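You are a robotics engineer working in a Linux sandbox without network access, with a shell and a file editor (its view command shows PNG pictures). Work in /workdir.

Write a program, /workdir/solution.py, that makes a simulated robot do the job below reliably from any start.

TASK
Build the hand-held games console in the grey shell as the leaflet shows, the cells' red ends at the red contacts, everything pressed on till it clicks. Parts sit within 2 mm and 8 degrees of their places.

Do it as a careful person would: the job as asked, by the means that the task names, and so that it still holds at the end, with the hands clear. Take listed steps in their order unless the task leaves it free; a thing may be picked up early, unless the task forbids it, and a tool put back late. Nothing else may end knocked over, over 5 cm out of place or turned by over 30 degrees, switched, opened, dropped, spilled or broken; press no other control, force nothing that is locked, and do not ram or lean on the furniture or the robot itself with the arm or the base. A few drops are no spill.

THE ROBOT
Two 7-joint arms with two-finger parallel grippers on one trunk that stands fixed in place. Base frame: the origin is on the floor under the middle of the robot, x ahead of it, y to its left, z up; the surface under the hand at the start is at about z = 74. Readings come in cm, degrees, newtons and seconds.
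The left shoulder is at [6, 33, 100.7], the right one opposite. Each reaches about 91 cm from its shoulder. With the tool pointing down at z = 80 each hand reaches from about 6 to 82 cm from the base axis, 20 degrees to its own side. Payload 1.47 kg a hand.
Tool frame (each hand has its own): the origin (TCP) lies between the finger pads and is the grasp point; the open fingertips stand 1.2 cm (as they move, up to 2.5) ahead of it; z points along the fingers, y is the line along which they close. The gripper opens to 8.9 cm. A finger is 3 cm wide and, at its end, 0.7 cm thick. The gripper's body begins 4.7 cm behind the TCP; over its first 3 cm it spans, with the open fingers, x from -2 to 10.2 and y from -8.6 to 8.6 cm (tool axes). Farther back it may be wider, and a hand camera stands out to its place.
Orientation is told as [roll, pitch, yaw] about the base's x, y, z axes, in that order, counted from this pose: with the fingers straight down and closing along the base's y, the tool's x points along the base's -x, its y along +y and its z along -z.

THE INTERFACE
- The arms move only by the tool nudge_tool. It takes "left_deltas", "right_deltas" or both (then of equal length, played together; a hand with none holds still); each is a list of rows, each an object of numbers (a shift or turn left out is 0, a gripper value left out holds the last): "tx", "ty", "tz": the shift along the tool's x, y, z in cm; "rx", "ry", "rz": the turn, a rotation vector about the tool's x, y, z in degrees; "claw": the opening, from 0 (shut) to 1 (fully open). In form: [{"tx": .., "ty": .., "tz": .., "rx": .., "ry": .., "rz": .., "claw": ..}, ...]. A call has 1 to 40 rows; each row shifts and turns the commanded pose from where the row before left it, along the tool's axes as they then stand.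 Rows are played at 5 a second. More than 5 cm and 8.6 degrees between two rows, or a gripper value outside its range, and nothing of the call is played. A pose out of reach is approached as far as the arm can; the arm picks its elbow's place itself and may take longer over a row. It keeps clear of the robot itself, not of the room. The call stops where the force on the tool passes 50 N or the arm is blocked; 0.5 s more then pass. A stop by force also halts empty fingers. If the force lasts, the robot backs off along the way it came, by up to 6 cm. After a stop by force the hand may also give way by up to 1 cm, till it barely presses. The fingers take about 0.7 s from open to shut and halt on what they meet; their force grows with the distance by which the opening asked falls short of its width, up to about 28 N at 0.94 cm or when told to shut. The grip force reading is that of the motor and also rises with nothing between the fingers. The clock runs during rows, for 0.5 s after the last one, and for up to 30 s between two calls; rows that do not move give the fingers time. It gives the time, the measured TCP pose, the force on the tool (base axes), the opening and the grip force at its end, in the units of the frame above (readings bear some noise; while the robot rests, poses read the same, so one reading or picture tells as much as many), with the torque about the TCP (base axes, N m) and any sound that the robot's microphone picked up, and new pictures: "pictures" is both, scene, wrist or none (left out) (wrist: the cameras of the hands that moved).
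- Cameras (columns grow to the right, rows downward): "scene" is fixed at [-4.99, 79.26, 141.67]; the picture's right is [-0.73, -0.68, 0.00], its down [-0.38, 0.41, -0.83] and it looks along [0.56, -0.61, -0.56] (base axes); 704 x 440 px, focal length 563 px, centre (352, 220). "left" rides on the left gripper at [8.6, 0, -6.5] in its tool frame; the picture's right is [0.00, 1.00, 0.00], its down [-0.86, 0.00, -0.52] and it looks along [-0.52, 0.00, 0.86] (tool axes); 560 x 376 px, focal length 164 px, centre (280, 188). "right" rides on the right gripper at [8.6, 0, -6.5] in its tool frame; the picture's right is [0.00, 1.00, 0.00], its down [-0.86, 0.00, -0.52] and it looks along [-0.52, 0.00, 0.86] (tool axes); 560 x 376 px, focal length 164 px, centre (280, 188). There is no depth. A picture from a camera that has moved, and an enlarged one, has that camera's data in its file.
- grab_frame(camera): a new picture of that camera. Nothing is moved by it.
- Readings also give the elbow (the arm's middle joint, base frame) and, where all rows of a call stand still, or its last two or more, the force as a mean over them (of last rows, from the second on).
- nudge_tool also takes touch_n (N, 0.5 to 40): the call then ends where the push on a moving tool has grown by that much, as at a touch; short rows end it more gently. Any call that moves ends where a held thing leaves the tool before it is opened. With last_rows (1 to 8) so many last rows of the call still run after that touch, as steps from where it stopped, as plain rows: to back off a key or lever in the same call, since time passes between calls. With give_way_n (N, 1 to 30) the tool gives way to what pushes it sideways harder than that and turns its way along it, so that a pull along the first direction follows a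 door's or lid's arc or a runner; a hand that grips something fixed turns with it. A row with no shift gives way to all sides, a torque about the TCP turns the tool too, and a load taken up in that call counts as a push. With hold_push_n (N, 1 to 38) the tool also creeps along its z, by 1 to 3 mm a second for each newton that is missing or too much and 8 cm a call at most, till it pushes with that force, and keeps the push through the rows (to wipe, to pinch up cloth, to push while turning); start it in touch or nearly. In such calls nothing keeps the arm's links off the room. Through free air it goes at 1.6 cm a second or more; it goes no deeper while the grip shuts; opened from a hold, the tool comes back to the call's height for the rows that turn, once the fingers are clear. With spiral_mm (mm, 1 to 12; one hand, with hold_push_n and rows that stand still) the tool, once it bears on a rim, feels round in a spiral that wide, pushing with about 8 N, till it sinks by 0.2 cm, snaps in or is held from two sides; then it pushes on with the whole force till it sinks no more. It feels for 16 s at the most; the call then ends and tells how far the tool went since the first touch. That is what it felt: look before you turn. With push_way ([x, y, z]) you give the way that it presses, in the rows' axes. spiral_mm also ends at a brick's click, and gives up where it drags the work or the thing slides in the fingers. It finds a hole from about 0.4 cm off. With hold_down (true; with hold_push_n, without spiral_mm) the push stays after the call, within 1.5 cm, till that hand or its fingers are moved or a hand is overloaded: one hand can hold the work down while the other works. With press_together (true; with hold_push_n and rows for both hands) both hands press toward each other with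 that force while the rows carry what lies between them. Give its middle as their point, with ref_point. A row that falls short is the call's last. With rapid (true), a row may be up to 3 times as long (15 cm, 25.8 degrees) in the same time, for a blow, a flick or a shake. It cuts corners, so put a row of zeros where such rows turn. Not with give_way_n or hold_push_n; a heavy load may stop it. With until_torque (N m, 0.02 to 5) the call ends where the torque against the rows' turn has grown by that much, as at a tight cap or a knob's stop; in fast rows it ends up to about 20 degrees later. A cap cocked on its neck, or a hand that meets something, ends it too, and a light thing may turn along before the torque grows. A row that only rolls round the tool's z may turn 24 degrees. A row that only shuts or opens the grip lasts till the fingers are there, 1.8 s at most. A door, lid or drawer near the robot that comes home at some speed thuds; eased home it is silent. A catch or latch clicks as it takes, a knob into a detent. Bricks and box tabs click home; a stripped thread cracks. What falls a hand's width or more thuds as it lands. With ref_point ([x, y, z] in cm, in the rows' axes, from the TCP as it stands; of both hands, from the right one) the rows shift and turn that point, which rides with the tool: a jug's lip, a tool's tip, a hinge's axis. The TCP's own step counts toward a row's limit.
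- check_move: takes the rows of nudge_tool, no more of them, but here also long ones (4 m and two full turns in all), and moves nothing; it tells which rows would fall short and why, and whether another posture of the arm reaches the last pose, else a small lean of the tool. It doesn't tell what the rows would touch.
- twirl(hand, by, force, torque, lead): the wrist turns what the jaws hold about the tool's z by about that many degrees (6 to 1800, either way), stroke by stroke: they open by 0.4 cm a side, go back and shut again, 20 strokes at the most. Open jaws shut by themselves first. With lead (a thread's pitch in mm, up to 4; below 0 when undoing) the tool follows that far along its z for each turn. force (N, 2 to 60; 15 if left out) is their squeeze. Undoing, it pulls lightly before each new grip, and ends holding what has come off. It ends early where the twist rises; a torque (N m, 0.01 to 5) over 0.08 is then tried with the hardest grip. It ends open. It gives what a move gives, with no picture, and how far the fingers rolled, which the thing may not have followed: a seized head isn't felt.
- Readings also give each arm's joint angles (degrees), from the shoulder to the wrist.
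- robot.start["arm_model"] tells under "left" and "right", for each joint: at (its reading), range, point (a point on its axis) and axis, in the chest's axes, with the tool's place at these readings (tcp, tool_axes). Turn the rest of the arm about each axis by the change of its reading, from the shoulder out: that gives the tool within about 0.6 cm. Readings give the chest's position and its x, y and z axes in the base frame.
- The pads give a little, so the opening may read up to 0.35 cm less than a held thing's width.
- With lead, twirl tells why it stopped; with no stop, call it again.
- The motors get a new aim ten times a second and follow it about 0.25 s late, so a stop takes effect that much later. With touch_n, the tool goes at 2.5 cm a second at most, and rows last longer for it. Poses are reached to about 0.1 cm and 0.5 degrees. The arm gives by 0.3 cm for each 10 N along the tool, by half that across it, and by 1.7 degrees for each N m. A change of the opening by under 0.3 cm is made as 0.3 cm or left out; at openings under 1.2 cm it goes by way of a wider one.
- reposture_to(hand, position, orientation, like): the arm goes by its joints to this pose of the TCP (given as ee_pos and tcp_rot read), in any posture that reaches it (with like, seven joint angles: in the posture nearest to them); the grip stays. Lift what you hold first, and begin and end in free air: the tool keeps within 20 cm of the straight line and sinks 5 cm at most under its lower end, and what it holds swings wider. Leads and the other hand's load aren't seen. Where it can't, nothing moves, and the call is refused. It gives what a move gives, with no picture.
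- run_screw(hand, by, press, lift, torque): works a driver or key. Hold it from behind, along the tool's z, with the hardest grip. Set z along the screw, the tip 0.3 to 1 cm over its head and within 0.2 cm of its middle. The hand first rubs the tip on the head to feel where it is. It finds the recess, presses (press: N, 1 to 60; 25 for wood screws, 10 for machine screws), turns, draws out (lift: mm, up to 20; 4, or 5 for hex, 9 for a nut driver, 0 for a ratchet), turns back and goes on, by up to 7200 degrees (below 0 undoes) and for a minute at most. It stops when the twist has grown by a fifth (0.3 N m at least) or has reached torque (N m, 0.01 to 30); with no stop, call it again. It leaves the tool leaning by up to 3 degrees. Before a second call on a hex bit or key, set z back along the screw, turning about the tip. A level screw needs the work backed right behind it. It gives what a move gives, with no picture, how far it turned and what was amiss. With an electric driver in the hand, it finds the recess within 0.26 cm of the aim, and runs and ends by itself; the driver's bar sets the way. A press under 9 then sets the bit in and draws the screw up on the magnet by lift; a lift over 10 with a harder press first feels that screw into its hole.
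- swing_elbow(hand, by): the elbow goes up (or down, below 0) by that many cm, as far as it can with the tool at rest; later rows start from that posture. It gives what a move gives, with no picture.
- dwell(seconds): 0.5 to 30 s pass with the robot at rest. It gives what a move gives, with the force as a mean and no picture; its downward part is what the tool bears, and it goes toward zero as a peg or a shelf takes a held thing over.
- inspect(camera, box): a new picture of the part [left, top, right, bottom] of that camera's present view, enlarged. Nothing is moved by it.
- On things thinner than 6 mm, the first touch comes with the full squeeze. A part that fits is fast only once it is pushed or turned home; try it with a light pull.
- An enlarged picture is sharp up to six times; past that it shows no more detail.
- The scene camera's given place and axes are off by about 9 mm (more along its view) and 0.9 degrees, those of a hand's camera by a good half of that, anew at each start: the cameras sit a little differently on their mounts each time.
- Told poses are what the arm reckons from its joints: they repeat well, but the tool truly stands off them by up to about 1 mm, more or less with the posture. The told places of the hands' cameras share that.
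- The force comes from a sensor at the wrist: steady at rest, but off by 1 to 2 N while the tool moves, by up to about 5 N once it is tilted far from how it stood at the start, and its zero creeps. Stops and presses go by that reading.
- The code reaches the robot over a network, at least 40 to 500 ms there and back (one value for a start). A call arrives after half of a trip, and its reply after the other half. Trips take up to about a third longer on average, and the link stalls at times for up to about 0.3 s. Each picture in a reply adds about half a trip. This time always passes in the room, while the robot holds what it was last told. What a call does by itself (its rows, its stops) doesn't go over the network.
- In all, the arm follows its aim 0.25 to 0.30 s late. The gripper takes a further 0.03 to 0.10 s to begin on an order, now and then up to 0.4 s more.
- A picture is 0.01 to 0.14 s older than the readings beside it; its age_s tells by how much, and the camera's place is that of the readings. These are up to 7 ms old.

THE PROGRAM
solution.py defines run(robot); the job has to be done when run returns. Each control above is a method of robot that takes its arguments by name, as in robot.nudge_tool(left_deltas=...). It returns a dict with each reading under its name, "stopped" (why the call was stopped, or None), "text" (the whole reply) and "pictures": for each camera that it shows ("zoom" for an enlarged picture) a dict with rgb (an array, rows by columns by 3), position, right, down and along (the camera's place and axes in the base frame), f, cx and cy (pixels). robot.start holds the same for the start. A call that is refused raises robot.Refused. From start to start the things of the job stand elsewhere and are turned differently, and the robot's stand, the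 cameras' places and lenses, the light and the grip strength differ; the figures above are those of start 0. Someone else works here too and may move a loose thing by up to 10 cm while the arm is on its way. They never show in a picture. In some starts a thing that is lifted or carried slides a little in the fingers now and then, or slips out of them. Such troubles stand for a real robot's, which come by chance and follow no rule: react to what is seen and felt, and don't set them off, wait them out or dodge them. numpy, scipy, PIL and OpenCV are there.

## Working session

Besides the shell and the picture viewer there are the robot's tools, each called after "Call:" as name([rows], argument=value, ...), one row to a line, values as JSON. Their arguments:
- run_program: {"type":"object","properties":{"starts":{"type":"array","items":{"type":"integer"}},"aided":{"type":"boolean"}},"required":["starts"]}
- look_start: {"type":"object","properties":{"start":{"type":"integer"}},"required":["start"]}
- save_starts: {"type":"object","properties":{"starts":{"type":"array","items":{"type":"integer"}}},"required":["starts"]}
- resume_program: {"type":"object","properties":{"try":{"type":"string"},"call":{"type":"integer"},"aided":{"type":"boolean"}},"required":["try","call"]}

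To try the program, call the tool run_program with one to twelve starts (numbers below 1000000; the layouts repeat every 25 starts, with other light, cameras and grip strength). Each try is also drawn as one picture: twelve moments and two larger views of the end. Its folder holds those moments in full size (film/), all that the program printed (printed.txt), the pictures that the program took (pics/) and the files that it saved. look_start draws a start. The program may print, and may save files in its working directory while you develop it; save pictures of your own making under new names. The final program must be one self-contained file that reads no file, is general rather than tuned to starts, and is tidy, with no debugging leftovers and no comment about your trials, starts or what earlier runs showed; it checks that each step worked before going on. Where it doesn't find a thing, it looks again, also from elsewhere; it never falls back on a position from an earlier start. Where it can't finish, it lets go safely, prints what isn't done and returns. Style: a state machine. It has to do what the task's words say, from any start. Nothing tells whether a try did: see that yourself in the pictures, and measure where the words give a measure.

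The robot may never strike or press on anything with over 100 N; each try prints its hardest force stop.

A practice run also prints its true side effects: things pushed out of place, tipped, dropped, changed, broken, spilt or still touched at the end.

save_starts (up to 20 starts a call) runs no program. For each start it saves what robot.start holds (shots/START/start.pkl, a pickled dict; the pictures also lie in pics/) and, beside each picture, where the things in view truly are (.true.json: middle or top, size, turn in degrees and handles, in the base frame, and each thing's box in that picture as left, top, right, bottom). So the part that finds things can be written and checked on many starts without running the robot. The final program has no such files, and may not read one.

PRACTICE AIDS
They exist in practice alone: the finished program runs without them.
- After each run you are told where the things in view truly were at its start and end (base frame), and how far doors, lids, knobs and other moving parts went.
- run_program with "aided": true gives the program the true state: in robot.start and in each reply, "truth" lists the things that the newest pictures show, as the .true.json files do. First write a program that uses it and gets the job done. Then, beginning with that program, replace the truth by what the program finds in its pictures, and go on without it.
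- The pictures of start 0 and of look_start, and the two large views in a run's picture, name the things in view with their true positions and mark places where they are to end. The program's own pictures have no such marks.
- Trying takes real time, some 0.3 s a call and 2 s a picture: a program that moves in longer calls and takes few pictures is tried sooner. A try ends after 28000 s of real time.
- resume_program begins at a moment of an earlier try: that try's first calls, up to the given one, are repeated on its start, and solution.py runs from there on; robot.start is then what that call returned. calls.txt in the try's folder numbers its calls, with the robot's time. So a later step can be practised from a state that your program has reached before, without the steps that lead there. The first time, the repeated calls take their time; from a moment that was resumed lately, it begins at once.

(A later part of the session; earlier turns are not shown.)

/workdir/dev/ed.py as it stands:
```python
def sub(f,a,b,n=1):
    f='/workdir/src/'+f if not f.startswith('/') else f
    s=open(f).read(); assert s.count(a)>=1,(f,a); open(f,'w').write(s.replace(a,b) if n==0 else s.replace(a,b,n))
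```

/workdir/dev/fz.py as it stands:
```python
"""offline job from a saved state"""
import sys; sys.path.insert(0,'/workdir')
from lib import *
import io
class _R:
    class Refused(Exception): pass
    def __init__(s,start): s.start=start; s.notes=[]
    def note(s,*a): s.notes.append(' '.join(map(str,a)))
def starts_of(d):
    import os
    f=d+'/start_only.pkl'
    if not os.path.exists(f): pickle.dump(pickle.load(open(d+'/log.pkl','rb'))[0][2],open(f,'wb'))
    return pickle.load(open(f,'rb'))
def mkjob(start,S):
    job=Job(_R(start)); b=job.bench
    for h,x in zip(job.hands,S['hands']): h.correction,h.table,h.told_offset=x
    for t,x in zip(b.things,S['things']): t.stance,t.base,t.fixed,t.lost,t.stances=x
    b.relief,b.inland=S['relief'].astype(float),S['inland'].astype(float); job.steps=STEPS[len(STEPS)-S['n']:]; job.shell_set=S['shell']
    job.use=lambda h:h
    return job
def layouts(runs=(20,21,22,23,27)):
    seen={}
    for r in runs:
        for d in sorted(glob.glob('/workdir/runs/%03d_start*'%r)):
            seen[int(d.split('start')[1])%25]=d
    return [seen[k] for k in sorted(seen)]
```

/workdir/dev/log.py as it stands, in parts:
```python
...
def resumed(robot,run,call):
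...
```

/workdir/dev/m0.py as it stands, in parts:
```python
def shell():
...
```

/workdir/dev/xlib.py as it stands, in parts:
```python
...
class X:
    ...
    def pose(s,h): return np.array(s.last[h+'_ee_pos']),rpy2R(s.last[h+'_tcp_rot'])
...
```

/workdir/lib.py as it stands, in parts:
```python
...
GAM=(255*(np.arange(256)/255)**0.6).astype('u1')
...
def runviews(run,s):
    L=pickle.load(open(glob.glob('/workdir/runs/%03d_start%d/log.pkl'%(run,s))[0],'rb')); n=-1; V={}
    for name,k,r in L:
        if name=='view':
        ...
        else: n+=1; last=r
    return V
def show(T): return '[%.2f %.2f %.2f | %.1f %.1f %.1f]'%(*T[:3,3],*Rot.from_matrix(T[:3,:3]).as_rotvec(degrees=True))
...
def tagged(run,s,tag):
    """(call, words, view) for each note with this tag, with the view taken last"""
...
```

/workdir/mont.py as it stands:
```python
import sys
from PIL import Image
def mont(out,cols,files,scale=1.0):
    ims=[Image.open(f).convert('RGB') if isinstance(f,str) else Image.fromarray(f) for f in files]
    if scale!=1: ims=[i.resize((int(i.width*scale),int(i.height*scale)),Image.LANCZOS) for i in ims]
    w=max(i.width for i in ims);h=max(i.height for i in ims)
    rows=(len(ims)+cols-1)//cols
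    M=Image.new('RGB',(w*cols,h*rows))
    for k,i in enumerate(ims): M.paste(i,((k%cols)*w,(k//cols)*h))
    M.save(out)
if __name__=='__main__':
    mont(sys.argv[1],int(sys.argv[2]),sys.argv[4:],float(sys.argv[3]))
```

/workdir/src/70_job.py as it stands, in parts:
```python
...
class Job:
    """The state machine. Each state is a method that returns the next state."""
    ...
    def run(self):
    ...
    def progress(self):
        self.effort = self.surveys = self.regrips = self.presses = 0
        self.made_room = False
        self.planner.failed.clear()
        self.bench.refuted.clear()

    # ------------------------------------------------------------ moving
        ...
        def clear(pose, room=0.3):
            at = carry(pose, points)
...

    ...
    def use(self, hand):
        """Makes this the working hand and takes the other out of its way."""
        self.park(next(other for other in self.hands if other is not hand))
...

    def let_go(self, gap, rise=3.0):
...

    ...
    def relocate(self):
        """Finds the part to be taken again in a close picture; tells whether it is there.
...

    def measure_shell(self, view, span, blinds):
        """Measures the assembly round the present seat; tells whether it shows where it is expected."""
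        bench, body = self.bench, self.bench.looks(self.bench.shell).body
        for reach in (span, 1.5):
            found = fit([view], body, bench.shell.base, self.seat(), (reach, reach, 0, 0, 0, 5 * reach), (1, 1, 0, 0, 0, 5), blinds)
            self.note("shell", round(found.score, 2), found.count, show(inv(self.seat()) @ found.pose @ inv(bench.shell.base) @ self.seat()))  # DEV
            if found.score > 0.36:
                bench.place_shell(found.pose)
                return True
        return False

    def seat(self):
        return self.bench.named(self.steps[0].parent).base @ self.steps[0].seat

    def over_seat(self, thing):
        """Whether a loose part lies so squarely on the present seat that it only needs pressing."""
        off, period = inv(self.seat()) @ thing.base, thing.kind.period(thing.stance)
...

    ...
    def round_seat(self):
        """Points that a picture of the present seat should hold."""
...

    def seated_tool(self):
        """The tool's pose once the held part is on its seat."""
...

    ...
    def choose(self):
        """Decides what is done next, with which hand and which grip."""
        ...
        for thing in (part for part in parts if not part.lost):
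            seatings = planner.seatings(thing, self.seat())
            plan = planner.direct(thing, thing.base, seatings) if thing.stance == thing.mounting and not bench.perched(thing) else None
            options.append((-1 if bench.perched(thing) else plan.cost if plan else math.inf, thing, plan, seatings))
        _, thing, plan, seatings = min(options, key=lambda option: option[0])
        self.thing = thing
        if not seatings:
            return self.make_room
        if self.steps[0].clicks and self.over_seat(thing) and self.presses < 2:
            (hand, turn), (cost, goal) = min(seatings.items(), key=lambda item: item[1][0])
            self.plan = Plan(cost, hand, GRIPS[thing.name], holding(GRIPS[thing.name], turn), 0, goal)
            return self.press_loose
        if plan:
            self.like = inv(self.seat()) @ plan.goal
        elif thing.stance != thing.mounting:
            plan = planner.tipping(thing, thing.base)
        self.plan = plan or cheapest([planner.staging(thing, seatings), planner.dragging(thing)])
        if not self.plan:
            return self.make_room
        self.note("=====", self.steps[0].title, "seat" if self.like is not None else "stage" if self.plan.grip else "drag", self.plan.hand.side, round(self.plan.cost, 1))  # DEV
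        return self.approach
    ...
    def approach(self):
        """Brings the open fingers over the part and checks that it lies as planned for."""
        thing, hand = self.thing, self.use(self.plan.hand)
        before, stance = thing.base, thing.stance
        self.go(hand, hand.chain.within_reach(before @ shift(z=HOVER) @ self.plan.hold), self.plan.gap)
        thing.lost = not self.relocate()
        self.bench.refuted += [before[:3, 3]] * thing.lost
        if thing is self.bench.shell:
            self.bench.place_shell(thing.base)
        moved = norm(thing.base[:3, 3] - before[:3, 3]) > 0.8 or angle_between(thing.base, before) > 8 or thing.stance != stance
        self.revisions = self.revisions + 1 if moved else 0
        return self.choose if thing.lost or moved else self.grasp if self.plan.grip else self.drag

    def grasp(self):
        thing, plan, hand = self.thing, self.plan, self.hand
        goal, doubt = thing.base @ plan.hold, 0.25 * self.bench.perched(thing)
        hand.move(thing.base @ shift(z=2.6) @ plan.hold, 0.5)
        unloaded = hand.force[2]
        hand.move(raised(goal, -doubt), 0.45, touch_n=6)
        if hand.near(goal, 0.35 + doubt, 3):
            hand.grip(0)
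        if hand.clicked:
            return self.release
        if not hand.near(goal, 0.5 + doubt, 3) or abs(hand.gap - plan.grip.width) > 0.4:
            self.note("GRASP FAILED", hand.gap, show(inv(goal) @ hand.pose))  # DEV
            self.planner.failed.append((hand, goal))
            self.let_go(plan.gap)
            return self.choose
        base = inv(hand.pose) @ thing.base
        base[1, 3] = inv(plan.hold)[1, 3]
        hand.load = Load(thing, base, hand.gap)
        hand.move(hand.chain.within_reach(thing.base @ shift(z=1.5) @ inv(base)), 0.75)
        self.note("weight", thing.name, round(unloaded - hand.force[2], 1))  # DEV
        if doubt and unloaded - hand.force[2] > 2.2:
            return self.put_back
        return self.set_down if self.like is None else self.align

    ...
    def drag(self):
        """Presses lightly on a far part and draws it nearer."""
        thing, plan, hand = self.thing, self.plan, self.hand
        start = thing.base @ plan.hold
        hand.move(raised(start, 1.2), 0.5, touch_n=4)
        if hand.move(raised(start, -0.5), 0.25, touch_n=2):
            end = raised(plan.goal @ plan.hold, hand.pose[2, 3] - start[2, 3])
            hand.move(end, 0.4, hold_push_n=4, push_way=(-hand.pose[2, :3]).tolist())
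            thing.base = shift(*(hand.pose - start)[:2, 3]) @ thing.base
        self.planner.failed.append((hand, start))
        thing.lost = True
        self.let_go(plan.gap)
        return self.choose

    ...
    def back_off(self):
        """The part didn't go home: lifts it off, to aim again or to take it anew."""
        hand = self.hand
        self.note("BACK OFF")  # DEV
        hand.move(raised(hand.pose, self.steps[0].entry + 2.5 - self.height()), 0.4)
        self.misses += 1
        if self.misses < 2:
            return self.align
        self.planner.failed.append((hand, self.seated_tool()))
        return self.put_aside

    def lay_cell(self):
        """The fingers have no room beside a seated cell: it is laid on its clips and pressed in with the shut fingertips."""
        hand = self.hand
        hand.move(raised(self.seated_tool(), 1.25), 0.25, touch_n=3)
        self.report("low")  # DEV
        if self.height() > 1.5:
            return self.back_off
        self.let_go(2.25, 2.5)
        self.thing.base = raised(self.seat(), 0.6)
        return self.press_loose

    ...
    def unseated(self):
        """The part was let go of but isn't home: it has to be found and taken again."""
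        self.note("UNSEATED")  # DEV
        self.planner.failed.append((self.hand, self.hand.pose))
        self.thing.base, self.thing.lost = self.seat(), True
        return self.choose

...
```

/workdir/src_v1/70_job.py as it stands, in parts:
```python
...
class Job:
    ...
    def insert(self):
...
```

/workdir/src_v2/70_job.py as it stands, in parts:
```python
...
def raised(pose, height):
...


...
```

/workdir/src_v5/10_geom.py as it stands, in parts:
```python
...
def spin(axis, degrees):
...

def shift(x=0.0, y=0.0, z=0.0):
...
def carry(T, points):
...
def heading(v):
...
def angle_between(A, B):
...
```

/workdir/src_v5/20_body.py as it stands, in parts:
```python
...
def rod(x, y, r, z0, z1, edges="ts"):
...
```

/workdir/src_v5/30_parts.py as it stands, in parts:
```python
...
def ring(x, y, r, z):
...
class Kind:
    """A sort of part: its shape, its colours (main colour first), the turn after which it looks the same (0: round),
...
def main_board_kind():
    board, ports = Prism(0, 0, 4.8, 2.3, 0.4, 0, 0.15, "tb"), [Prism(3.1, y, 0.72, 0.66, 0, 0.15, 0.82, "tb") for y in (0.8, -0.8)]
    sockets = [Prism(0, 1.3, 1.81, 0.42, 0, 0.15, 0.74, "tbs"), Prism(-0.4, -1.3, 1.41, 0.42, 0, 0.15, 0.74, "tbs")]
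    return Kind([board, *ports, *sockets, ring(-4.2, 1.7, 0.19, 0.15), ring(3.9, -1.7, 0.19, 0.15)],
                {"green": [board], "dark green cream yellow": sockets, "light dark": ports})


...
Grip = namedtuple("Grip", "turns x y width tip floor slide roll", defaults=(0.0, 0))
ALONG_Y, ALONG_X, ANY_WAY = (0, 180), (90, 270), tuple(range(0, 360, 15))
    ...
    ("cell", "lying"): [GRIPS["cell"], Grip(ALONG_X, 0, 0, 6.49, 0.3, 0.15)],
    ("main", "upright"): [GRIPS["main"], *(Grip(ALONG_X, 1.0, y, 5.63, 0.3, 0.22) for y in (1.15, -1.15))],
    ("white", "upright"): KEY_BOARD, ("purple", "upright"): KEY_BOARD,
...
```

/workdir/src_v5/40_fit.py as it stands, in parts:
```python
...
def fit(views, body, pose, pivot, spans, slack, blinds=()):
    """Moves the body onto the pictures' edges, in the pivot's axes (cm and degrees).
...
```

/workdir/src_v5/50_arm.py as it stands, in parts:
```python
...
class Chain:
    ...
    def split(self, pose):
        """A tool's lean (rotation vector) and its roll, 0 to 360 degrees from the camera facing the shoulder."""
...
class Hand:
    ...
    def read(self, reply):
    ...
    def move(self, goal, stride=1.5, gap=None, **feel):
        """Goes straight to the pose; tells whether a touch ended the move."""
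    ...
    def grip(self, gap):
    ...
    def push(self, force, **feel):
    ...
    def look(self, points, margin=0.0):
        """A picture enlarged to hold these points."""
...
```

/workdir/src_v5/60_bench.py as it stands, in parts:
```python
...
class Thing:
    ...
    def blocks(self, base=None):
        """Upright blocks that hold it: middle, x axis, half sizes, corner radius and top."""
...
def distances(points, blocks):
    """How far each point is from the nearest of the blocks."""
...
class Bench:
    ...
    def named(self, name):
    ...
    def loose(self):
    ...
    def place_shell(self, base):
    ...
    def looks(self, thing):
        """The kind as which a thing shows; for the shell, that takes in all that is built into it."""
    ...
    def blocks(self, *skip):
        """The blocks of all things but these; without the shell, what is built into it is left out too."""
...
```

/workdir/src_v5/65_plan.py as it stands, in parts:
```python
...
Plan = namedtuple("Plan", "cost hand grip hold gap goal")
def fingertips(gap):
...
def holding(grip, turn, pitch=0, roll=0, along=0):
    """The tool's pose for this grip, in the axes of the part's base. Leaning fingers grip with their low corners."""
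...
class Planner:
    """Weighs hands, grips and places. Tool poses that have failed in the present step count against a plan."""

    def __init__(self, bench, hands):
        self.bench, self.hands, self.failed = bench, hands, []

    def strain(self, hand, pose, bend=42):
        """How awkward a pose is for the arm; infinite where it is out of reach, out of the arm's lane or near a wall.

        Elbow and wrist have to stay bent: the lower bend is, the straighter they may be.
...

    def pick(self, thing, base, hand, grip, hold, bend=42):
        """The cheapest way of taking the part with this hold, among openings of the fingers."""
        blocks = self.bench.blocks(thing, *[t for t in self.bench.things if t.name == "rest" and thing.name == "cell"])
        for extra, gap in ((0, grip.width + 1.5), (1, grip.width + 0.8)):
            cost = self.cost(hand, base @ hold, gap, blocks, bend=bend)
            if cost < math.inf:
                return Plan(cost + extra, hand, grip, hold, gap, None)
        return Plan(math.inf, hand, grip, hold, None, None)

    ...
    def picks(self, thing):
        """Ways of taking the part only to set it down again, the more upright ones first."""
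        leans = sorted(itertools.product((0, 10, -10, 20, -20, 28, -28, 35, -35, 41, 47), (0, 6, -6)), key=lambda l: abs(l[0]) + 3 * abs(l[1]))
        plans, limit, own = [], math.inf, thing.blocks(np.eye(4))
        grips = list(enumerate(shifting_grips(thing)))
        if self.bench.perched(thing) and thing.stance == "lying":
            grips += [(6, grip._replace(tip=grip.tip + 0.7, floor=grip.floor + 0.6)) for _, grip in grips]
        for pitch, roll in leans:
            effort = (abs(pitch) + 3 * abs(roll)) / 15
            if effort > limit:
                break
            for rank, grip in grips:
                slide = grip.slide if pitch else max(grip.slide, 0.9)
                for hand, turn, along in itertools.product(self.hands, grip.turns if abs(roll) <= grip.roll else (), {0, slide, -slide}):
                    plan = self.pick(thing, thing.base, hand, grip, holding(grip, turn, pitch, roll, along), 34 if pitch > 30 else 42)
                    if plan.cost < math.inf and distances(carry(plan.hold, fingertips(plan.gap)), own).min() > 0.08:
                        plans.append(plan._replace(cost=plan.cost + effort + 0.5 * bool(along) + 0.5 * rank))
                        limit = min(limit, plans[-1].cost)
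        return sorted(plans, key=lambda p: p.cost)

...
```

View /workdir/v/c48.png

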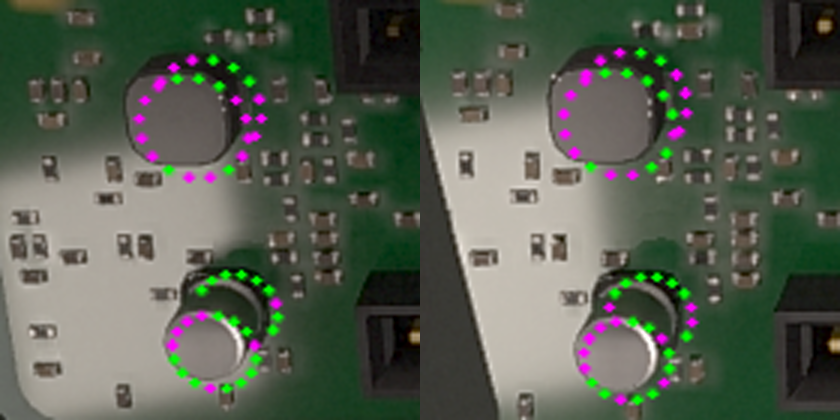

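```bash
cd /workdir && cat > /tmp/e.py <<'EOF'
import sys; sys.path.insert(0,'dev')
from ed import sub
sub('30_parts.py','''    return Kind([board, *ports, *sockets, ring(-4.2''','''    coil, capacitor = rod(-3.12, 0.56, 0.42, 0.15, 0.55, ""), rod(-3, -1.24, 0.33, 0.15, 0.85, "")
    return Kind([board, *ports, *sockets, coil, capacitor, ring(-4.2''')
sub('30_parts.py','*(Grip(ALONG_X, 1.0, y, 5.63, 0.3, 0.22) for y in (1.15, -1.15))','*(Grip(ALONG_X, 3.1, y, 1.44, 0.3, 0.24) for y in (-0.7, -1.1))')
sub('65_plan.py','''    def pick(self, thing, base, hand, grip, hold, bend=42):
        """The cheapest way of taking the part with this hold, among openings of the fingers."""''','''    def pick(self, thing, base, hand, grip, hold, bend=42, own=()):
        """The cheapest way of taking the part with this hold, among openings at which the fingers miss its own blocks."""''')
sub('65_plan.py','''            cost = self.cost(hand, base @ hold, gap, blocks, bend=bend)
            if cost < math.inf:
                return Plan(cost + extra, hand, grip, hold, gap, None)''','''            misses = distances(carry(hold, fingertips(gap)), own).min() > 0.08
            cost = self.cost(hand, base @ hold, gap, blocks, bend=bend) if misses else math.inf
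            if cost < math.inf:
                return Plan(cost + extra + 1.5 * self.fumbled.count(grip), hand, grip, hold, gap, None)''')
sub('65_plan.py','''34 if pitch > 30 else 42)
                    if plan.cost < math.inf and distances(carry(plan.hold, fingertips(plan.gap)), own).min() > 0.08:''','''34 if pitch > 30 else 42, own)
                    if plan.cost < math.inf:''')
sub('65_plan.py','Tool poses that have failed in the present step count against a plan.','Tool poses and grips that have failed in the present step count against a plan.')
sub('65_plan.py','self.bench, self.hands, self.failed = bench, hands, []','self.bench, self.hands, self.failed, self.fumbled = bench, hands, [], []')
sub('70_job.py','''        self.planner.failed.clear()
''','''        self.planner.failed.clear()
        self.planner.fumbled.clear()
''')
sub('70_job.py','''            self.planner.failed.append((hand, goal))
            self.let_go(plan.gap)
            return self.choose
        base = inv''','''            self.planner.failed.append((hand, goal))
            self.planner.fumbled.append(plan.grip)
            self.let_go(plan.gap)
            return self.choose
        base = inv''')
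sub('70_job.py','''            end = raised(plan.goal @ plan.hold, hand.pose[2, 3] - start[2, 3])
''','''            hand.push(4, push_way=(-hand.pose[2, :3]).tolist())
            end = raised(plan.goal @ plan.hold, hand.pose[2, 3] - start[2, 3])
''')
sub('70_job.py','''        self.thing.base = raised(self.seat(), 0.6)
''','''        self.thing.base, self.plan = raised(self.seat(), 0.6), self.plan._replace(goal=self.seat())
''')
EOF
python /tmp/e.py; grep -n "def press_loose" -A22 src/70_job.py | grep -v DEV | cut -c1-150 | head -5; grep -n "def over_seat" -A7 src/70_job.py | cut -c1-170; cat > dev/t_port.py <<'EOF'
import sys; sys.path.insert(0,'/workdir/dev')
from fz import *
d='/workdir/runs/029_start48'; SS=pickle.load(open(d+'/states.pkl','rb'))
for x,y in ((78.5,26.3),(81,29),(82,45)):
    o=[]
    for yaw in range(-180,180,30):
        job=mkjob(starts_of(d),SS[84]); t=job.bench.named('main'); t.base=shift(x,y,74)@spin('z',yaw-12)
        if y>40: job.bench.named('orange').base=None
        st=job.choose(); p=job.plan
        o.append('%d:'%yaw+(st.__name__ if st!=job.approach else 'drag' if not p.grip else 'w%.1f/%.1f/l%.0f'%(p.grip.width,p.grip.y,math.degrees(math.acos(-p.hold[2,2])))))
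    print(x,y,*o)
EOF
python dev/t_port.py
```

```text
484:    def press_loose(self):
485-        """Presses a part that lies on its seat home with the fingertips."""
486-        hand, thing, plan = self.use(self.plan.hand), self.thing, self.plan
487-        top = carry(thing.rest, thing.kind.hull)[:, 2].max()
488-        grip = plan.grip._replace(width=plan.grip.width - 2.2 if plan.grip.width > 4 else 0, tip=top)
159:    def over_seat(self, thing):
160-        """Whether a loose part lies so squarely on the present seat that it only needs pressing."""
161-        off, period = inv(self.seat()) @ thing.base, thing.kind.period(thing.stance)
162-        shifted, turned = (0.9, 18) if thing.name == "cell" else (0.3, 6)
163-        askew = period and (heading(off[:3, 0]) + turned) % period > 2 * turned
164-        return thing.stance == thing.mounting and norm(off[:2, 3]) < shifted and off[2, 2] > math.cos(math.radians(turned + 4)) and not askew
165-
166-    def on_pins(self, found):
78.5 26.3 -180:w3.4/0.0/l10 -150:w3.4/0.0/l10 -120:w3.4/0.0/l10 -90:w1.4/-1.1/l10 -60:w3.4/0.0/l10 -30:w3.4/0.0/l10 0:w3.4/0.0/l10 30:w3.4/0.0/l10 60:w3.4/0.0/l10 90:w1.4/-0.7/l20 120:w3.4/0.0/l10 150:w3.4/0.0/l10
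81 29 -180:w3.4/0.0/l20 -150:w3.4/0.0/l10 -120:w1.4/-0.7/l20 -90:w1.4/-0.7/l20 -60:w1.4/-0.7/l20 -30:drag 0:w3.4/0.0/l20 30:w3.4/0.0/l20 60:drag 90:drag 120:w1.4/-0.7/l20 150:w1.4/-0.7/l20
82 45 -180:w3.4/0.0/l20 -150:w3.4/0.0/l20 -120:w3.4/0.0/l28 -90:w1.4/-0.7/l20 -60:w1.4/-0.7/l20 -30:w3.4/0.0/l28 0:w3.4/0.0/l20 30:w3.4/0.0/l20 60:w3.4/0.0/l28 90:w1.4/-0.7/l28 120:w1.4/-0.7/l20 150:w3.4/0.0/l28
```

```bash
cd /workdir && cat > /tmp/e.py <<'EOF'
import sys; sys.path.insert(0,'dev')
from ed import sub
sub('70_job.py','''    def over_seat(self, thing):
        """Whether a loose part lies so squarely on the present seat that it only needs pressing."""
        off, period = inv(self.seat()) @ thing.base, thing.kind.period(thing.stance)
        shifted, turned = (0.9, 18) if thing.name == "cell" else (0.3, 6)
        askew = period and (heading(off[:3, 0]) + turned) % period > 2 * turned
        return thing.stance == thing.mounting and norm(off[:2, 3]) < shifted and off[2, 2] > math.cos(math.radians(turned + 4)) and not askew
''','''    def over_seat(self, thing, aside=0.35):
        """Whether a loose part lies so squarely on the present seat that it only needs pressing; a cell may lie this far aside."""
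        off, period = inv(self.seat()) @ thing.base, thing.kind.period(thing.stance)
        shifted, turned = (np.abs(off[:2, 3] / (0.9, aside)).max(), 18) if thing.name == "cell" else (norm(off[:2, 3]) / 0.3, 6)
        askew = period and (heading(off[:3, 0]) + turned) % period > 2 * turned
        return thing.stance == thing.mounting and shifted < 1 and off[2, 2] > math.cos(math.radians(turned + 4)) and not askew
''')
sub('70_job.py','''and self.over_seat(thing) and self.presses < 2:''','''and self.over_seat(thing, 1.8) and self.presses < (6 if thing.name == "cell" else 2):''')
sub('70_job.py','''0, goal)
            return self.press_loose
''','''0, goal)
            return self.press_loose if self.over_seat(thing) else self.roll_cell
''')
sub('70_job.py','''    def press_loose(self):''','''    def roll_cell(self):
        """Rolls a cell that lies beside its clips toward them, under the shut fingertips."""
        hand, thing, plan = self.use(self.plan.hand), self.thing, self.plan
        along, aside, height = (inv(plan.goal) @ thing.base)[:3, 3]
        tips = holding(plan.grip._replace(width=0, tip=plan.grip.width), heading(-plan.hold[:3, 0]))
        start = np.clip(2 * aside, -1.45, 1.45)
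        tool = plan.goal @ shift(along, start, height) @ tips
        self.go(hand, raised(tool, 2.0), 0)
        if hand.move(raised(tool, -0.5), 0.25, touch_n=2):
            hand.push(4)
            hand.move(shift(*plan.goal[:3, 1] * np.clip(-aside - start / 2, -1.5, 1.5)) @ hand.pose, 0.2, hold_push_n=4)
        self.note("ROLLED", along, aside, height, show(inv(plan.goal) @ hand.pose @ inv(tips)))  # DEV
        hand.move(raised(hand.pose, 3.5), 0.7)
        self.presses += 1
        thing.lost = True
        return self.check if hand.clicked else self.choose

    def press_loose(self):''')
sub('70_job.py','''        if thing is self.bench.shell:
            self.bench.place_shell(thing.base)
            self.shell_set = True
''','''        if thing is self.bench.shell:
            self.shell_set, thing.lost = True, not self.relocate()
            self.bench.place_shell(thing.base)
''')
EOF
python /tmp/e.py; grep -A1 "UNSEATED\|> search cell" runs/029_start73/calls.log | grep "choose at" | tr '\n' ' '
cat > dev/e_res.py <<'EOF'
def go(robot):
    job=resumed(robot,RUN,CALL); n=len(job.steps); progress=job.progress
    def p():
        progress()
        if len(job.steps)<=n-MORE: job.steps.clear()
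    job.progress=p; job.run()
EOF
cat > rs.sh <<'EOF'
#!/bin/bash
cd /workdir; (echo "RUN,CALL,MORE='$1',$2,${3:-1}"; cat dev/e_res.py) > /tmp/r.py; ./mk.sh /tmp/r.py
EOF
chmod +x rs.sh; ./rs.sh 029_start73 93
```

```text
   > choose at 80    > choose at 86    > choose at 93    > choose at 99    > choose at 121    > choose at 152    > choose at 158 
```

Call:
resume_program(try="029_start73", call=93, aided=true)

```text
start 73: the program ran to its end; ended at 264 s after 28 calls; force stops 0; side effects: none; picture: runs/030_start73/film.png
truly, at the start (base frame, cm): grey console shell middle [67.9, 13.8, 75.4], turned -89.0 degrees; green main board middle [78.5, 26.3, 74.4], turned -102.0 degrees; white key board middle [53.4, 19.9, 75.3], turned 134.0 degrees; purple key board middle [55.2, -10.7, 75.3], turned -43.0 degrees; teal lithium cell middle [55.9, 51.4, 74.9], turned -54.0 degrees; teal lithium cell middle [45.2, 33.1, 74.9], turned 44.0 degrees; blue computer module middle [53.1, -22.2, 74.7], turned 52.0 degrees; black direction pad middle [70.9, 47.5, 74.9], turned 94.0 degrees; red button middle [52.7, 9.3, 74.7], turned 137.0 degrees; yellow button middle [65.0, -26.8, 74.7], turned 51.0 degrees; orange grip cover middle [83.7, 41.0, 75.0], turned 92.0 degrees; cream grip cover middle [69.3, -4.9, 75.0], turned 169.0 degrees; black screen cover middle [42.3, -1.9, 75.0], turned 165.0 degrees; grey thumb cap middle [54.2, 1.3, 74.8], turned -49.0 degrees; grey thumb cap middle [73.3, -14.9, 74.8], turned -139.0 degrees; cream cell rest middle [58.8, 42.0, 74.5], turned -90.0 degrees
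truly, at the end (base frame, cm): grey console shell middle [40.1, 8.3, 75.4], turned -1.0 degrees; green main board middle [78.5, 26.3, 74.4], turned -102.0 degrees; white key board middle [51.2, 19.5, 75.3], turned 123.0 degrees; purple key board middle [55.2, -10.7, 75.3], turned -43.0 degrees; teal lithium cell middle [55.9, 51.4, 74.9], turned -54.0 degrees; teal lithium cell middle [31.6, 8.5, 75.2], turned 179.0 degrees; blue computer module middle [53.1, -22.2, 74.7], turned 52.0 degrees; black direction pad middle [70.9, 47.5, 74.9], turned 94.0 degrees; red button middle [52.7, 9.2, 74.7], turned -158.0 degrees; yellow button middle [65.0, -26.8, 74.7], turned 51.0 degrees; orange grip cover middle [83.7, 41.0, 75.0], turned 92.0 degrees; cream grip cover middle [69.3, -4.9, 75.0], turned 169.0 degrees; black screen cover middle [42.3, -1.9, 75.0], turned 165.0 degrees; grey thumb cap middle [54.2, 1.3, 74.8], turned -49.0 degrees; grey thumb cap middle [73.3, -14.9, 74.8], turned -139.0 degrees
The console is built.
```

```bash
cd /workdir && grep "   >\|heard\|hold_push" runs/030_start73/calls.log | cut -c1-150 | sed "s/J3 .* J7 [-0-9]*//; s/nudge //" | grep -v "choose at\|search level"; python - <<'EOF'
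import sys; sys.path.insert(0,'/workdir')
from lib import *
V=runviews(30,73); ks=sorted(V)
mont('v/c73.png',3,[GAM[V[k].rgb] for k in ks[::2]][:3],0.72)
EOF
```

```text
   > search cell False lying [31.79 8.62 74.67 | -2.8 2.5 88.1]
#106 t228.3 {'hold_push_n': 4} l n5 [31.86, 8.61, 78.82] [-0.2, 0.1, 89.1] F[-0.6, 1.2, 4.4] g0.00/22   rt2.5
#107 t230.9 {'hold_push_n': 4} l n8 [30.29, 8.7, 78.3] [-0.2, 0.1, 89.1] F[-0.1, -0.2, 0.1] g0.00/23   rt3.2
   > ROLLED -0.4118298660527344 -1.5096665939351048 0.3937108440524071 [-0.37 -0.02 -0.24 | -0.2 0.1 0.1]
   > search cell False lying [31.71 8.61 74.53 | -2.3 2.5 88.0]
#116 t253.4 {'touch_n': 2} l n10 [31.79, 8.59, 78.71] [0.1, 0.0, 89.0] F[-0.4, -0.3, 0.3] g0.00/23  heard: snap | stopped in row 10 
#117 t255.4 {'hold_push_n': 4} l n5 [31.83, 8.52, 78.65] [0.0, 0.1, 89.0] F[-0.8, -0.3, 4.4] g0.00/22   rt2.8
#118 t258.0 {'hold_push_n': 4} l n8 [30.24, 8.55, 78.28] [-0.2, 0.2, 89.0] F[1.1, -0.3, 1.2] g0.00/22   rt3.2
   > ROLLED -0.41962737137409256 -1.4263572897675374 0.2524591849153808 [-0.52 0.03 -0.26 | -0.2 0.2 -0.0]
```

View /workdir/v/c73.png

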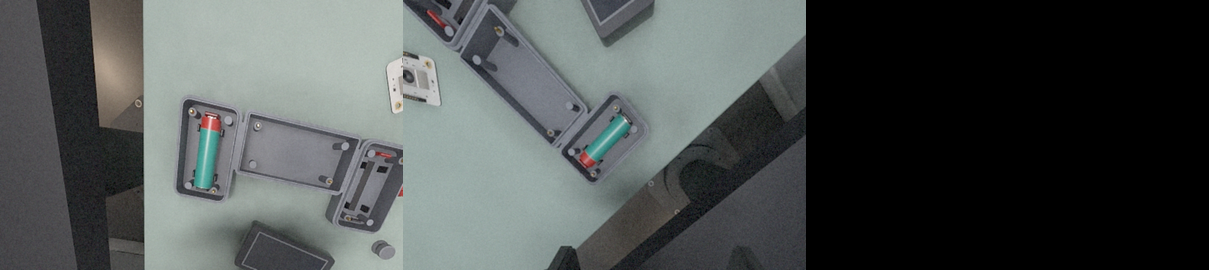

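```bash
cd /workdir && cat > /tmp/e.py <<'EOF'
import sys,re; sys.path.insert(0,'dev')
from ed import sub
s=open('src/70_job.py').read(); old=open('src_v5/70_job.py').read()
cut=lambda t,a,b: t[t.index('    def '+a):t.index('    def '+b)]
s=s.replace(cut(s,'roll_cell','press_loose'),'').replace(cut(s,'over_seat','on_pins'),cut(old,'over_seat','on_pins'))
open('src/70_job.py','w').write(s)
sub('70_job.py','''and self.over_seat(thing, 1.8) and self.presses < (6 if thing.name == "cell" else 2):''','''and self.over_seat(thing) and self.presses < 2:''')
sub('70_job.py','''return self.press_loose if self.over_seat(thing) else self.roll_cell''','return self.press_loose')
sub('70_job.py','''        """The part was let go of but isn't home: it has to be found and taken again."""''','''        """The part was let go of but isn't home: it has to be found again, and the shell may have been pushed aside."""''')
sub('70_job.py','''        self.thing.base, self.thing.lost = self.seat(), True
''','''        blinds = [(self.thing.kind.body, self.seat() @ self.thing.rest)]
        self.bench.shell.lost = not self.measure_shell(self.hand.look(self.round_seat(), 1.5), 1.2, blinds)
        self.thing.base, self.thing.lost = self.seat(), True
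''')
EOF
python /tmp/e.py; diff src_v5/70_job.py src/70_job.py | cut -c1-150
cat > /tmp/r.py <<'EOF'
def go(robot):
    job=resumed(robot,'029_start73',80); h=job.hand=job.hands[1]; job.thing=[t for t in job.bench.loose() if t.name=='cell' and t.lost][0]
    survey=Job.survey.__get__(job); n=len(job.steps); progress=job.progress
    def first():
        job.survey=survey; return job.unseated
    def p():
        progress()
        if len(job.steps)<=n-4: job.steps.clear()
    job.survey=first; job.progress=p; job.run()
EOF
./mk.sh /tmp/r.py
```

```text
48a49
>         self.planner.fumbled.clear()
328a330
>             self.planner.fumbled.append(plan.grip)
353a356
>             hand.push(4, push_way=(-hand.pose[2, :3]).tolist())
378a382
>             self.shell_set, thing.lost = True, not self.relocate()
380d383
<             self.shell_set = True
478c481
<         self.thing.base = raised(self.seat(), 0.6)
---
>         self.thing.base, self.plan = raised(self.seat(), 0.6), self.plan._replace(goal=self.seat())
518c521
<         """The part was let go of but isn't home: it has to be found and taken again."""
---
>         """The part was let go of but isn't home: it has to be found again, and the shell may have been pushed aside."""
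520a524,525
>         blinds = [(self.thing.kind.body, self.seat() @ self.thing.rest)]
>         self.bench.shell.lost = not self.measure_shell(self.hand.look(self.round_seat(), 1.5), 1.2, blinds)
```

Call:
resume_program(try="029_start73", call=80, aided=true)

```text
start 73: the program ran to its end; ended at 390 s after 119 calls; force stops 0; side effects: none; picture: runs/031_start73/film.png
truly, at the start (base frame, cm): grey console shell middle [67.9, 13.8, 75.4], turned -89.0 degrees; green main board middle [78.5, 26.3, 74.4], turned -102.0 degrees; white key board middle [53.4, 19.9, 75.3], turned 134.0 degrees; purple key board middle [55.2, -10.7, 75.3], turned -43.0 degrees; teal lithium cell middle [55.9, 51.4, 74.9], turned -54.0 degrees; teal lithium cell middle [45.2, 33.1, 74.9], turned 44.0 degrees; blue computer module middle [53.1, -22.2, 74.7], turned 52.0 degrees; black direction pad middle [70.9, 47.5, 74.9], turned 94.0 degrees; red button middle [52.7, 9.3, 74.7], turned 137.0 degrees; yellow button middle [65.0, -26.8, 74.7], turned 51.0 degrees; orange grip cover middle [83.7, 41.0, 75.0], turned 92.0 degrees; cream grip cover middle [69.3, -4.9, 75.0], turned 169.0 degrees; black screen cover middle [42.3, -1.9, 75.0], turned 165.0 degrees; grey thumb cap middle [54.2, 1.3, 74.8], turned -49.0 degrees; grey thumb cap middle [73.3, -14.9, 74.8], turned -139.0 degrees; cream cell rest middle [58.8, 42.0, 74.5], turned -90.0 degrees
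truly, at the end (base frame, cm): grey console shell middle [39.7, 8.2, 75.4], turned -1.0 degrees; green main board middle [39.7, 9.9, 76.7], turned -1.0 degrees; white key board middle [51.2, 19.5, 75.3], turned 123.0 degrees; purple key board middle [55.2, -10.7, 75.3], turned -43.0 degrees; teal lithium cell middle [48.2, 8.1, 75.2], turned 0.0 degrees; teal lithium cell middle [31.2, 8.3, 75.2], turned -1.0 degrees; blue computer module middle [39.7, 9.9, 77.2], turned -1.0 degrees; black direction pad middle [70.9, 47.5, 74.9], turned 94.0 degrees; red button middle [52.5, 9.2, 74.7], turned -155.0 degrees; yellow button middle [65.0, -26.8, 74.7], turned 51.0 degrees; orange grip cover middle [83.7, 41.0, 75.0], turned 92.0 degrees; cream grip cover middle [69.3, -4.9, 75.0], turned 169.0 degrees; black screen cover middle [42.3, -1.9, 75.0], turned 165.0 degrees; grey thumb cap middle [54.2, 1.3, 74.8], turned -49.0 degrees; grey thumb cap middle [73.3, -14.9, 74.8], turned -139.0 degrees
The console is built.
```

```bash
cd /workdir && grep "   >\|heard" runs/031_start73/calls.log | cut -c1-130 | sed "s/J3 .* J7 [-0-9]*//; s/nudge //" | grep -v "choose at\|search level\|relocate\|> push\|> held" | head -40
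```

```text
   > UNSEATED
   > shell 0.42 608 [-0.15 -0.74 0.00 | 0.0 -0.0 -0.4]
   > search cell False lying [31.06 8.92 74.88 | -0.3 0.3 88.2]
   > touch [0.02 -0.05 -0.58 | -0.2 0.0 -0.1]
#93 t191.8 {'hold_push_n': 14} l n5 [31.21, 8.82, 78.51] [0.1, 0.1, 88.7] F[-1.9, 3.3, 14.7] g0.00/22  heard: sn
   > ===== right cell seat left 0.6
   > weight cell 0.5
   > shell 0.41 674 [0.00 -0.02 0.00 | -0.0 0.0 0.3]
   > shell 0.36 619 [0.02 -0.02 0.00 | -0.0 -0.0 -0.2]
   > shell 0.36 619 [0.02 -0.02 0.00 | -0.0 -0.0 -0.1]
   > PUT ASIDE [44.00 18.00 74.00 | 0.0 0.0 90.0]
   > set down at 0.016321894543878557
   > search shell False upright [39.59 8.68 74.00 | 0.0 -0.0 -1.1]
   > ===== right cell seat left 0.5
   > weight cell 0.7
   > shell 0.51 628 [-0.01 0.01 0.00 | -0.0 0.0 0.3]
   > shell 0.47 556 [0.00 0.00 0.00 | -0.0 0.0 -0.1]
   > low [-0.07 -0.04 1.24 | 0.1 0.0 0.1]
   > touch [0.03 -0.07 -0.64 | 0.1 0.1 -0.2]
#138 t272.6 {'hold_push_n': 14} l n5 [48.33, 8.39, 78.54] [-0.3, 0.1, 89.3] F[-4.1, 2.6, 15.2] g0.00/22  heard: s
   > ===== main board stage left 2.7
   > weight main 0.5
   > set down at 0.27988326974012523
   > ===== main board seat left 1.2
   > weight main 0.5
   > shell 0.51 443 [0.15 -0.08 -0.00 | 0.0 -0.0 -0.3]
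   > shell 0.47 442 [-0.02 -0.01 -0.00 | 0.0 -0.0 -0.1]
   > touch [-0.10 -0.01 -0.02 | -0.0 -0.2 -0.0]
   > after 0.6 478 [-0.10 -0.07 0.00 | -0.0 -0.0 -0.0]
   > ===== computer module seat right 1.0
   > weight module 0.2
   > shell 0.71 597 [-0.10 -0.06 0.00 | 0.0 0.0 0.1]
   > shell 0.65 562 [0.01 -0.03 -0.00 | 0.0 0.0 -0.0]
   > touch [0.01 -0.01 0.14 | -0.1 -0.0 -0.1]
#194 t378.4 {'hold_push_n': 24} r n5 [40.17, 10.38, 79.81] [-0.6, 0.7, 179.1] F[-5.3, -5.8, 24.4] g2.20/28  heard
```

```bash
cd /workdir; cat > dev/t_shell.py <<'EOF'
import sys; sys.path.insert(0,'/workdir/dev')
from fz import *
from multiprocessing import Pool
def one(d):
    run,s=int(d.split('/')[-1][:3]),int(d.split('start')[1]); SS=pickle.load(open(d+'/states.pkl','rb')); start=starts_of(d); rng=np.random.default_rng(s); out=[]
    T=tagged(run,s,'shell')
    for n,w,v in T[1::4]:
        c=min([k for k in SS if k>n],default=None); p=max(k for k in SS if k<=n)
        if c is None or SS[c]['n']==SS[p]['n']: continue
        job=mkjob(start,SS[p]); b=job.bench; b.place_shell(SS[c]['things'][0][1]); body=b.looks(b.shell).body
        t=[t for t in b.loose() if t.name==job.steps[0].kind][0]; bl=[(t.kind.body,raised(job.seat(),job.steps[0].entry+1)@t.kind.stances[t.mounting])]
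        true=b.shell.base
        for off in (2.5,5,9):
            a=rng.uniform(0,7); b.place_shell(shift(off*np.cos(a),off*np.sin(a))@true@spin('z',rng.uniform(-15,15)))
            F=[fit([v],body,b.shell.base,job.seat(),(r,r,0,0,0,5*r),(1,1,0,0,0,5),bl) for r in (0.6,1.5)]
            wrong=[norm(f.pose[:3,3]-true[:3,3])>0.4 for f in F]
            out.append((max([f.score for f,x in zip(F,wrong) if x],default=0),all(wrong) and norm(F[0].pose[:3,3]-F[1].pose[:3,3])<0.1 and angle_between(F[0].pose,F[1].pose)<0.6,F[0].count))
    return out
if __name__=='__main__':
    R=np.array(sum(Pool().map(one,layouts()[::2]+['/workdir/runs/029_start73']),[]),float)
    print(len(R),'wrong scores pct',np.percentile(R[:,0],[50,90,97,100]).round(2),'agreeing',int(R[:,1].sum()),np.sort(R[R[:,1]>0,0])[-6:].round(2))
    print(R[np.argsort(-R[:,0])[:6]].round(2).tolist())
EOF
OMP_NUM_THREADS=1 OPENBLAS_NUM_THREADS=1 python dev/t_shell.py; cat runs/0[23]*/calls.log | grep "^   > shell 0" | awk '{print $3}' | sort -n | awk '{a[NR]=$1} END{print NR, "right scores: lowest", a[1],a[2],a[3],a[5],a[10],a[20],"median",a[int(NR/2)]}'
```

```text
195 wrong scores pct [0.23 0.35 0.41 0.48] agreeing 8 [0.26 0.26 0.27 0.29 0.31 0.35]
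[[0.48, 0.0, 125.0], [0.44, 0.0, 949.0], [0.43, 0.0, 600.0], [0.42, 0.0, 789.0], [0.42, 0.0, 504.0], [0.42, 0.0, 1383.0]]
916 right scores: lowest 0.26 0.27 0.32 0.36 0.39 0.42 median 0.59
```

```bash
cd /workdir && sed -e 's/for off in (2.5,5,9):/for off in (0.15,):/; s/rng.uniform(-15,15)/rng.uniform(-.5,.5)/; s/T\[1::4\]/T[::2]+T[1::4]/' -e 's/            out.append(.*/            out.append((F[0].score,F[1].score,norm(carry(F[0].pose@inv(true),carry(true,job.steps[0].seat[:3,3]))-carry(F[1].pose,job.steps[0].seat[:3,3])),norm(F[0].pose[:3,3]-F[1].pose[:3,3]),wrong[0],wrong[1]))/' dev/t_shell.py | head -n -2 > dev/t_shell2.py; cat >> dev/t_shell2.py <<'EOF'
    D=R[:,3]>0.1; print(len(R),'disagree',D.sum(),'narrow wrong',R[:,4].sum(),'wide wrong',R[:,5].sum(),'wide better but wrong',((R[:,1]>R[:,0])&(R[:,5]>0)).sum())
    print(R[D][np.argsort(R[D][:,:2].max(1))][:8].round(2).tolist())
EOF
OMP_NUM_THREADS=1 OPENBLAS_NUM_THREADS=1 python dev/t_shell2.py
```

```text
190 disagree 6 narrow wrong 1.0 wide wrong 0.0 wide better but wrong 0
[[0.5, 0.47, 0.36, 0.36, 0.0, 0.0], [0.47, 0.52, 0.46, 0.39, 1.0, 0.0], [0.56, 0.55, 0.18, 0.19, 0.0, 0.0], [0.51, 0.58, 0.31, 0.31, 0.0, 0.0], [0.49, 0.58, 0.4, 0.41, 0.0, 0.0], [0.63, 0.61, 0.1, 0.1, 0.0, 0.0]]
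```

```bash
cd /workdir && cat > /tmp/e.py <<'EOF'
import sys,re; sys.path.insert(0,'dev')
from ed import sub
s=open('src/70_job.py').read()
cut=lambda t,a,b: t[t.index('    def '+a):t.index('    def '+b)]
s=s.replace(cut(s,'measure_shell','seat('),'''    def measure_shell(self, view, span, blinds):
        """Measures the assembly round the present seat; tells whether it shows where it is expected.

        A faint fit counts if a narrow and a wide search agree on it.
        """
        bench, body = self.bench, self.bench.looks(self.bench.shell).body
        narrow, wide = (fit([view], body, bench.shell.base, self.seat(), (reach, reach, 0, 0, 0, 5 * reach), (1, 1, 0, 0, 0, 5), blinds)
                        for reach in (span, 1.5))
        found = max(narrow, wide, key=lambda f: f.score)
        shown = found.score > (0.3 if norm(narrow.pose[:3, 3] - wide.pose[:3, 3]) < 0.1 else 0.43)
        self.note("shell", round(found.score, 2), found.count, show(inv(self.seat()) @ found.pose @ inv(bench.shell.base) @ self.seat()), round(narrow.score, 2), round(wide.score, 2), shown)  # DEV
        if shown:
            bench.place_shell(found.pose)
        return shown

''')
open('src/70_job.py','w').write(s)
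sub('70_job.py','''        """The part didn't go home: lifts it off, to aim again or to take it anew."""''','''        """The part didn't go home: lifts it off to aim again; the second time, the shell is looked for and the part taken anew."""''')
sub('70_job.py','''        self.planner.failed.append((hand, self.seated_tool()))
''','''        self.planner.failed.append((hand, self.seated_tool()))
        self.bench.shell.lost = True
''')
sub('70_job.py','1.5), 1.2, blinds)','1.5), 0.9, blinds)')
EOF
python /tmp/e.py; ./mk.sh dev/full.py; rm -rf src_v6; cp -r src src_v6
cat > sum.sh <<'EOF'
#!/bin/bash
cd /workdir; for d in runs/$1_*; do echo -n "${d#*_}: "; grep "   >" $d/calls.log | grep "DROP\|MISHAP\|FAILED\|PUT\|BACK\|UNSEAT\|ROOM\|SHED\|NOT AT\| drag \|> search [^l]" | awk '{print $2, ($2=="====="? $3" drag": $2=="DROPPED"||$2=="search"||$2=="MISHAP"? $3 : "")}' | uniq | tr '\n' ',' ; echo " snaps $(grep -c 'heard:.*snap' $d/calls.log) thud $(grep -c 'thud' $d/calls.log)"; done
EOF
chmod +x sum.sh
```

```text
(no output)
```

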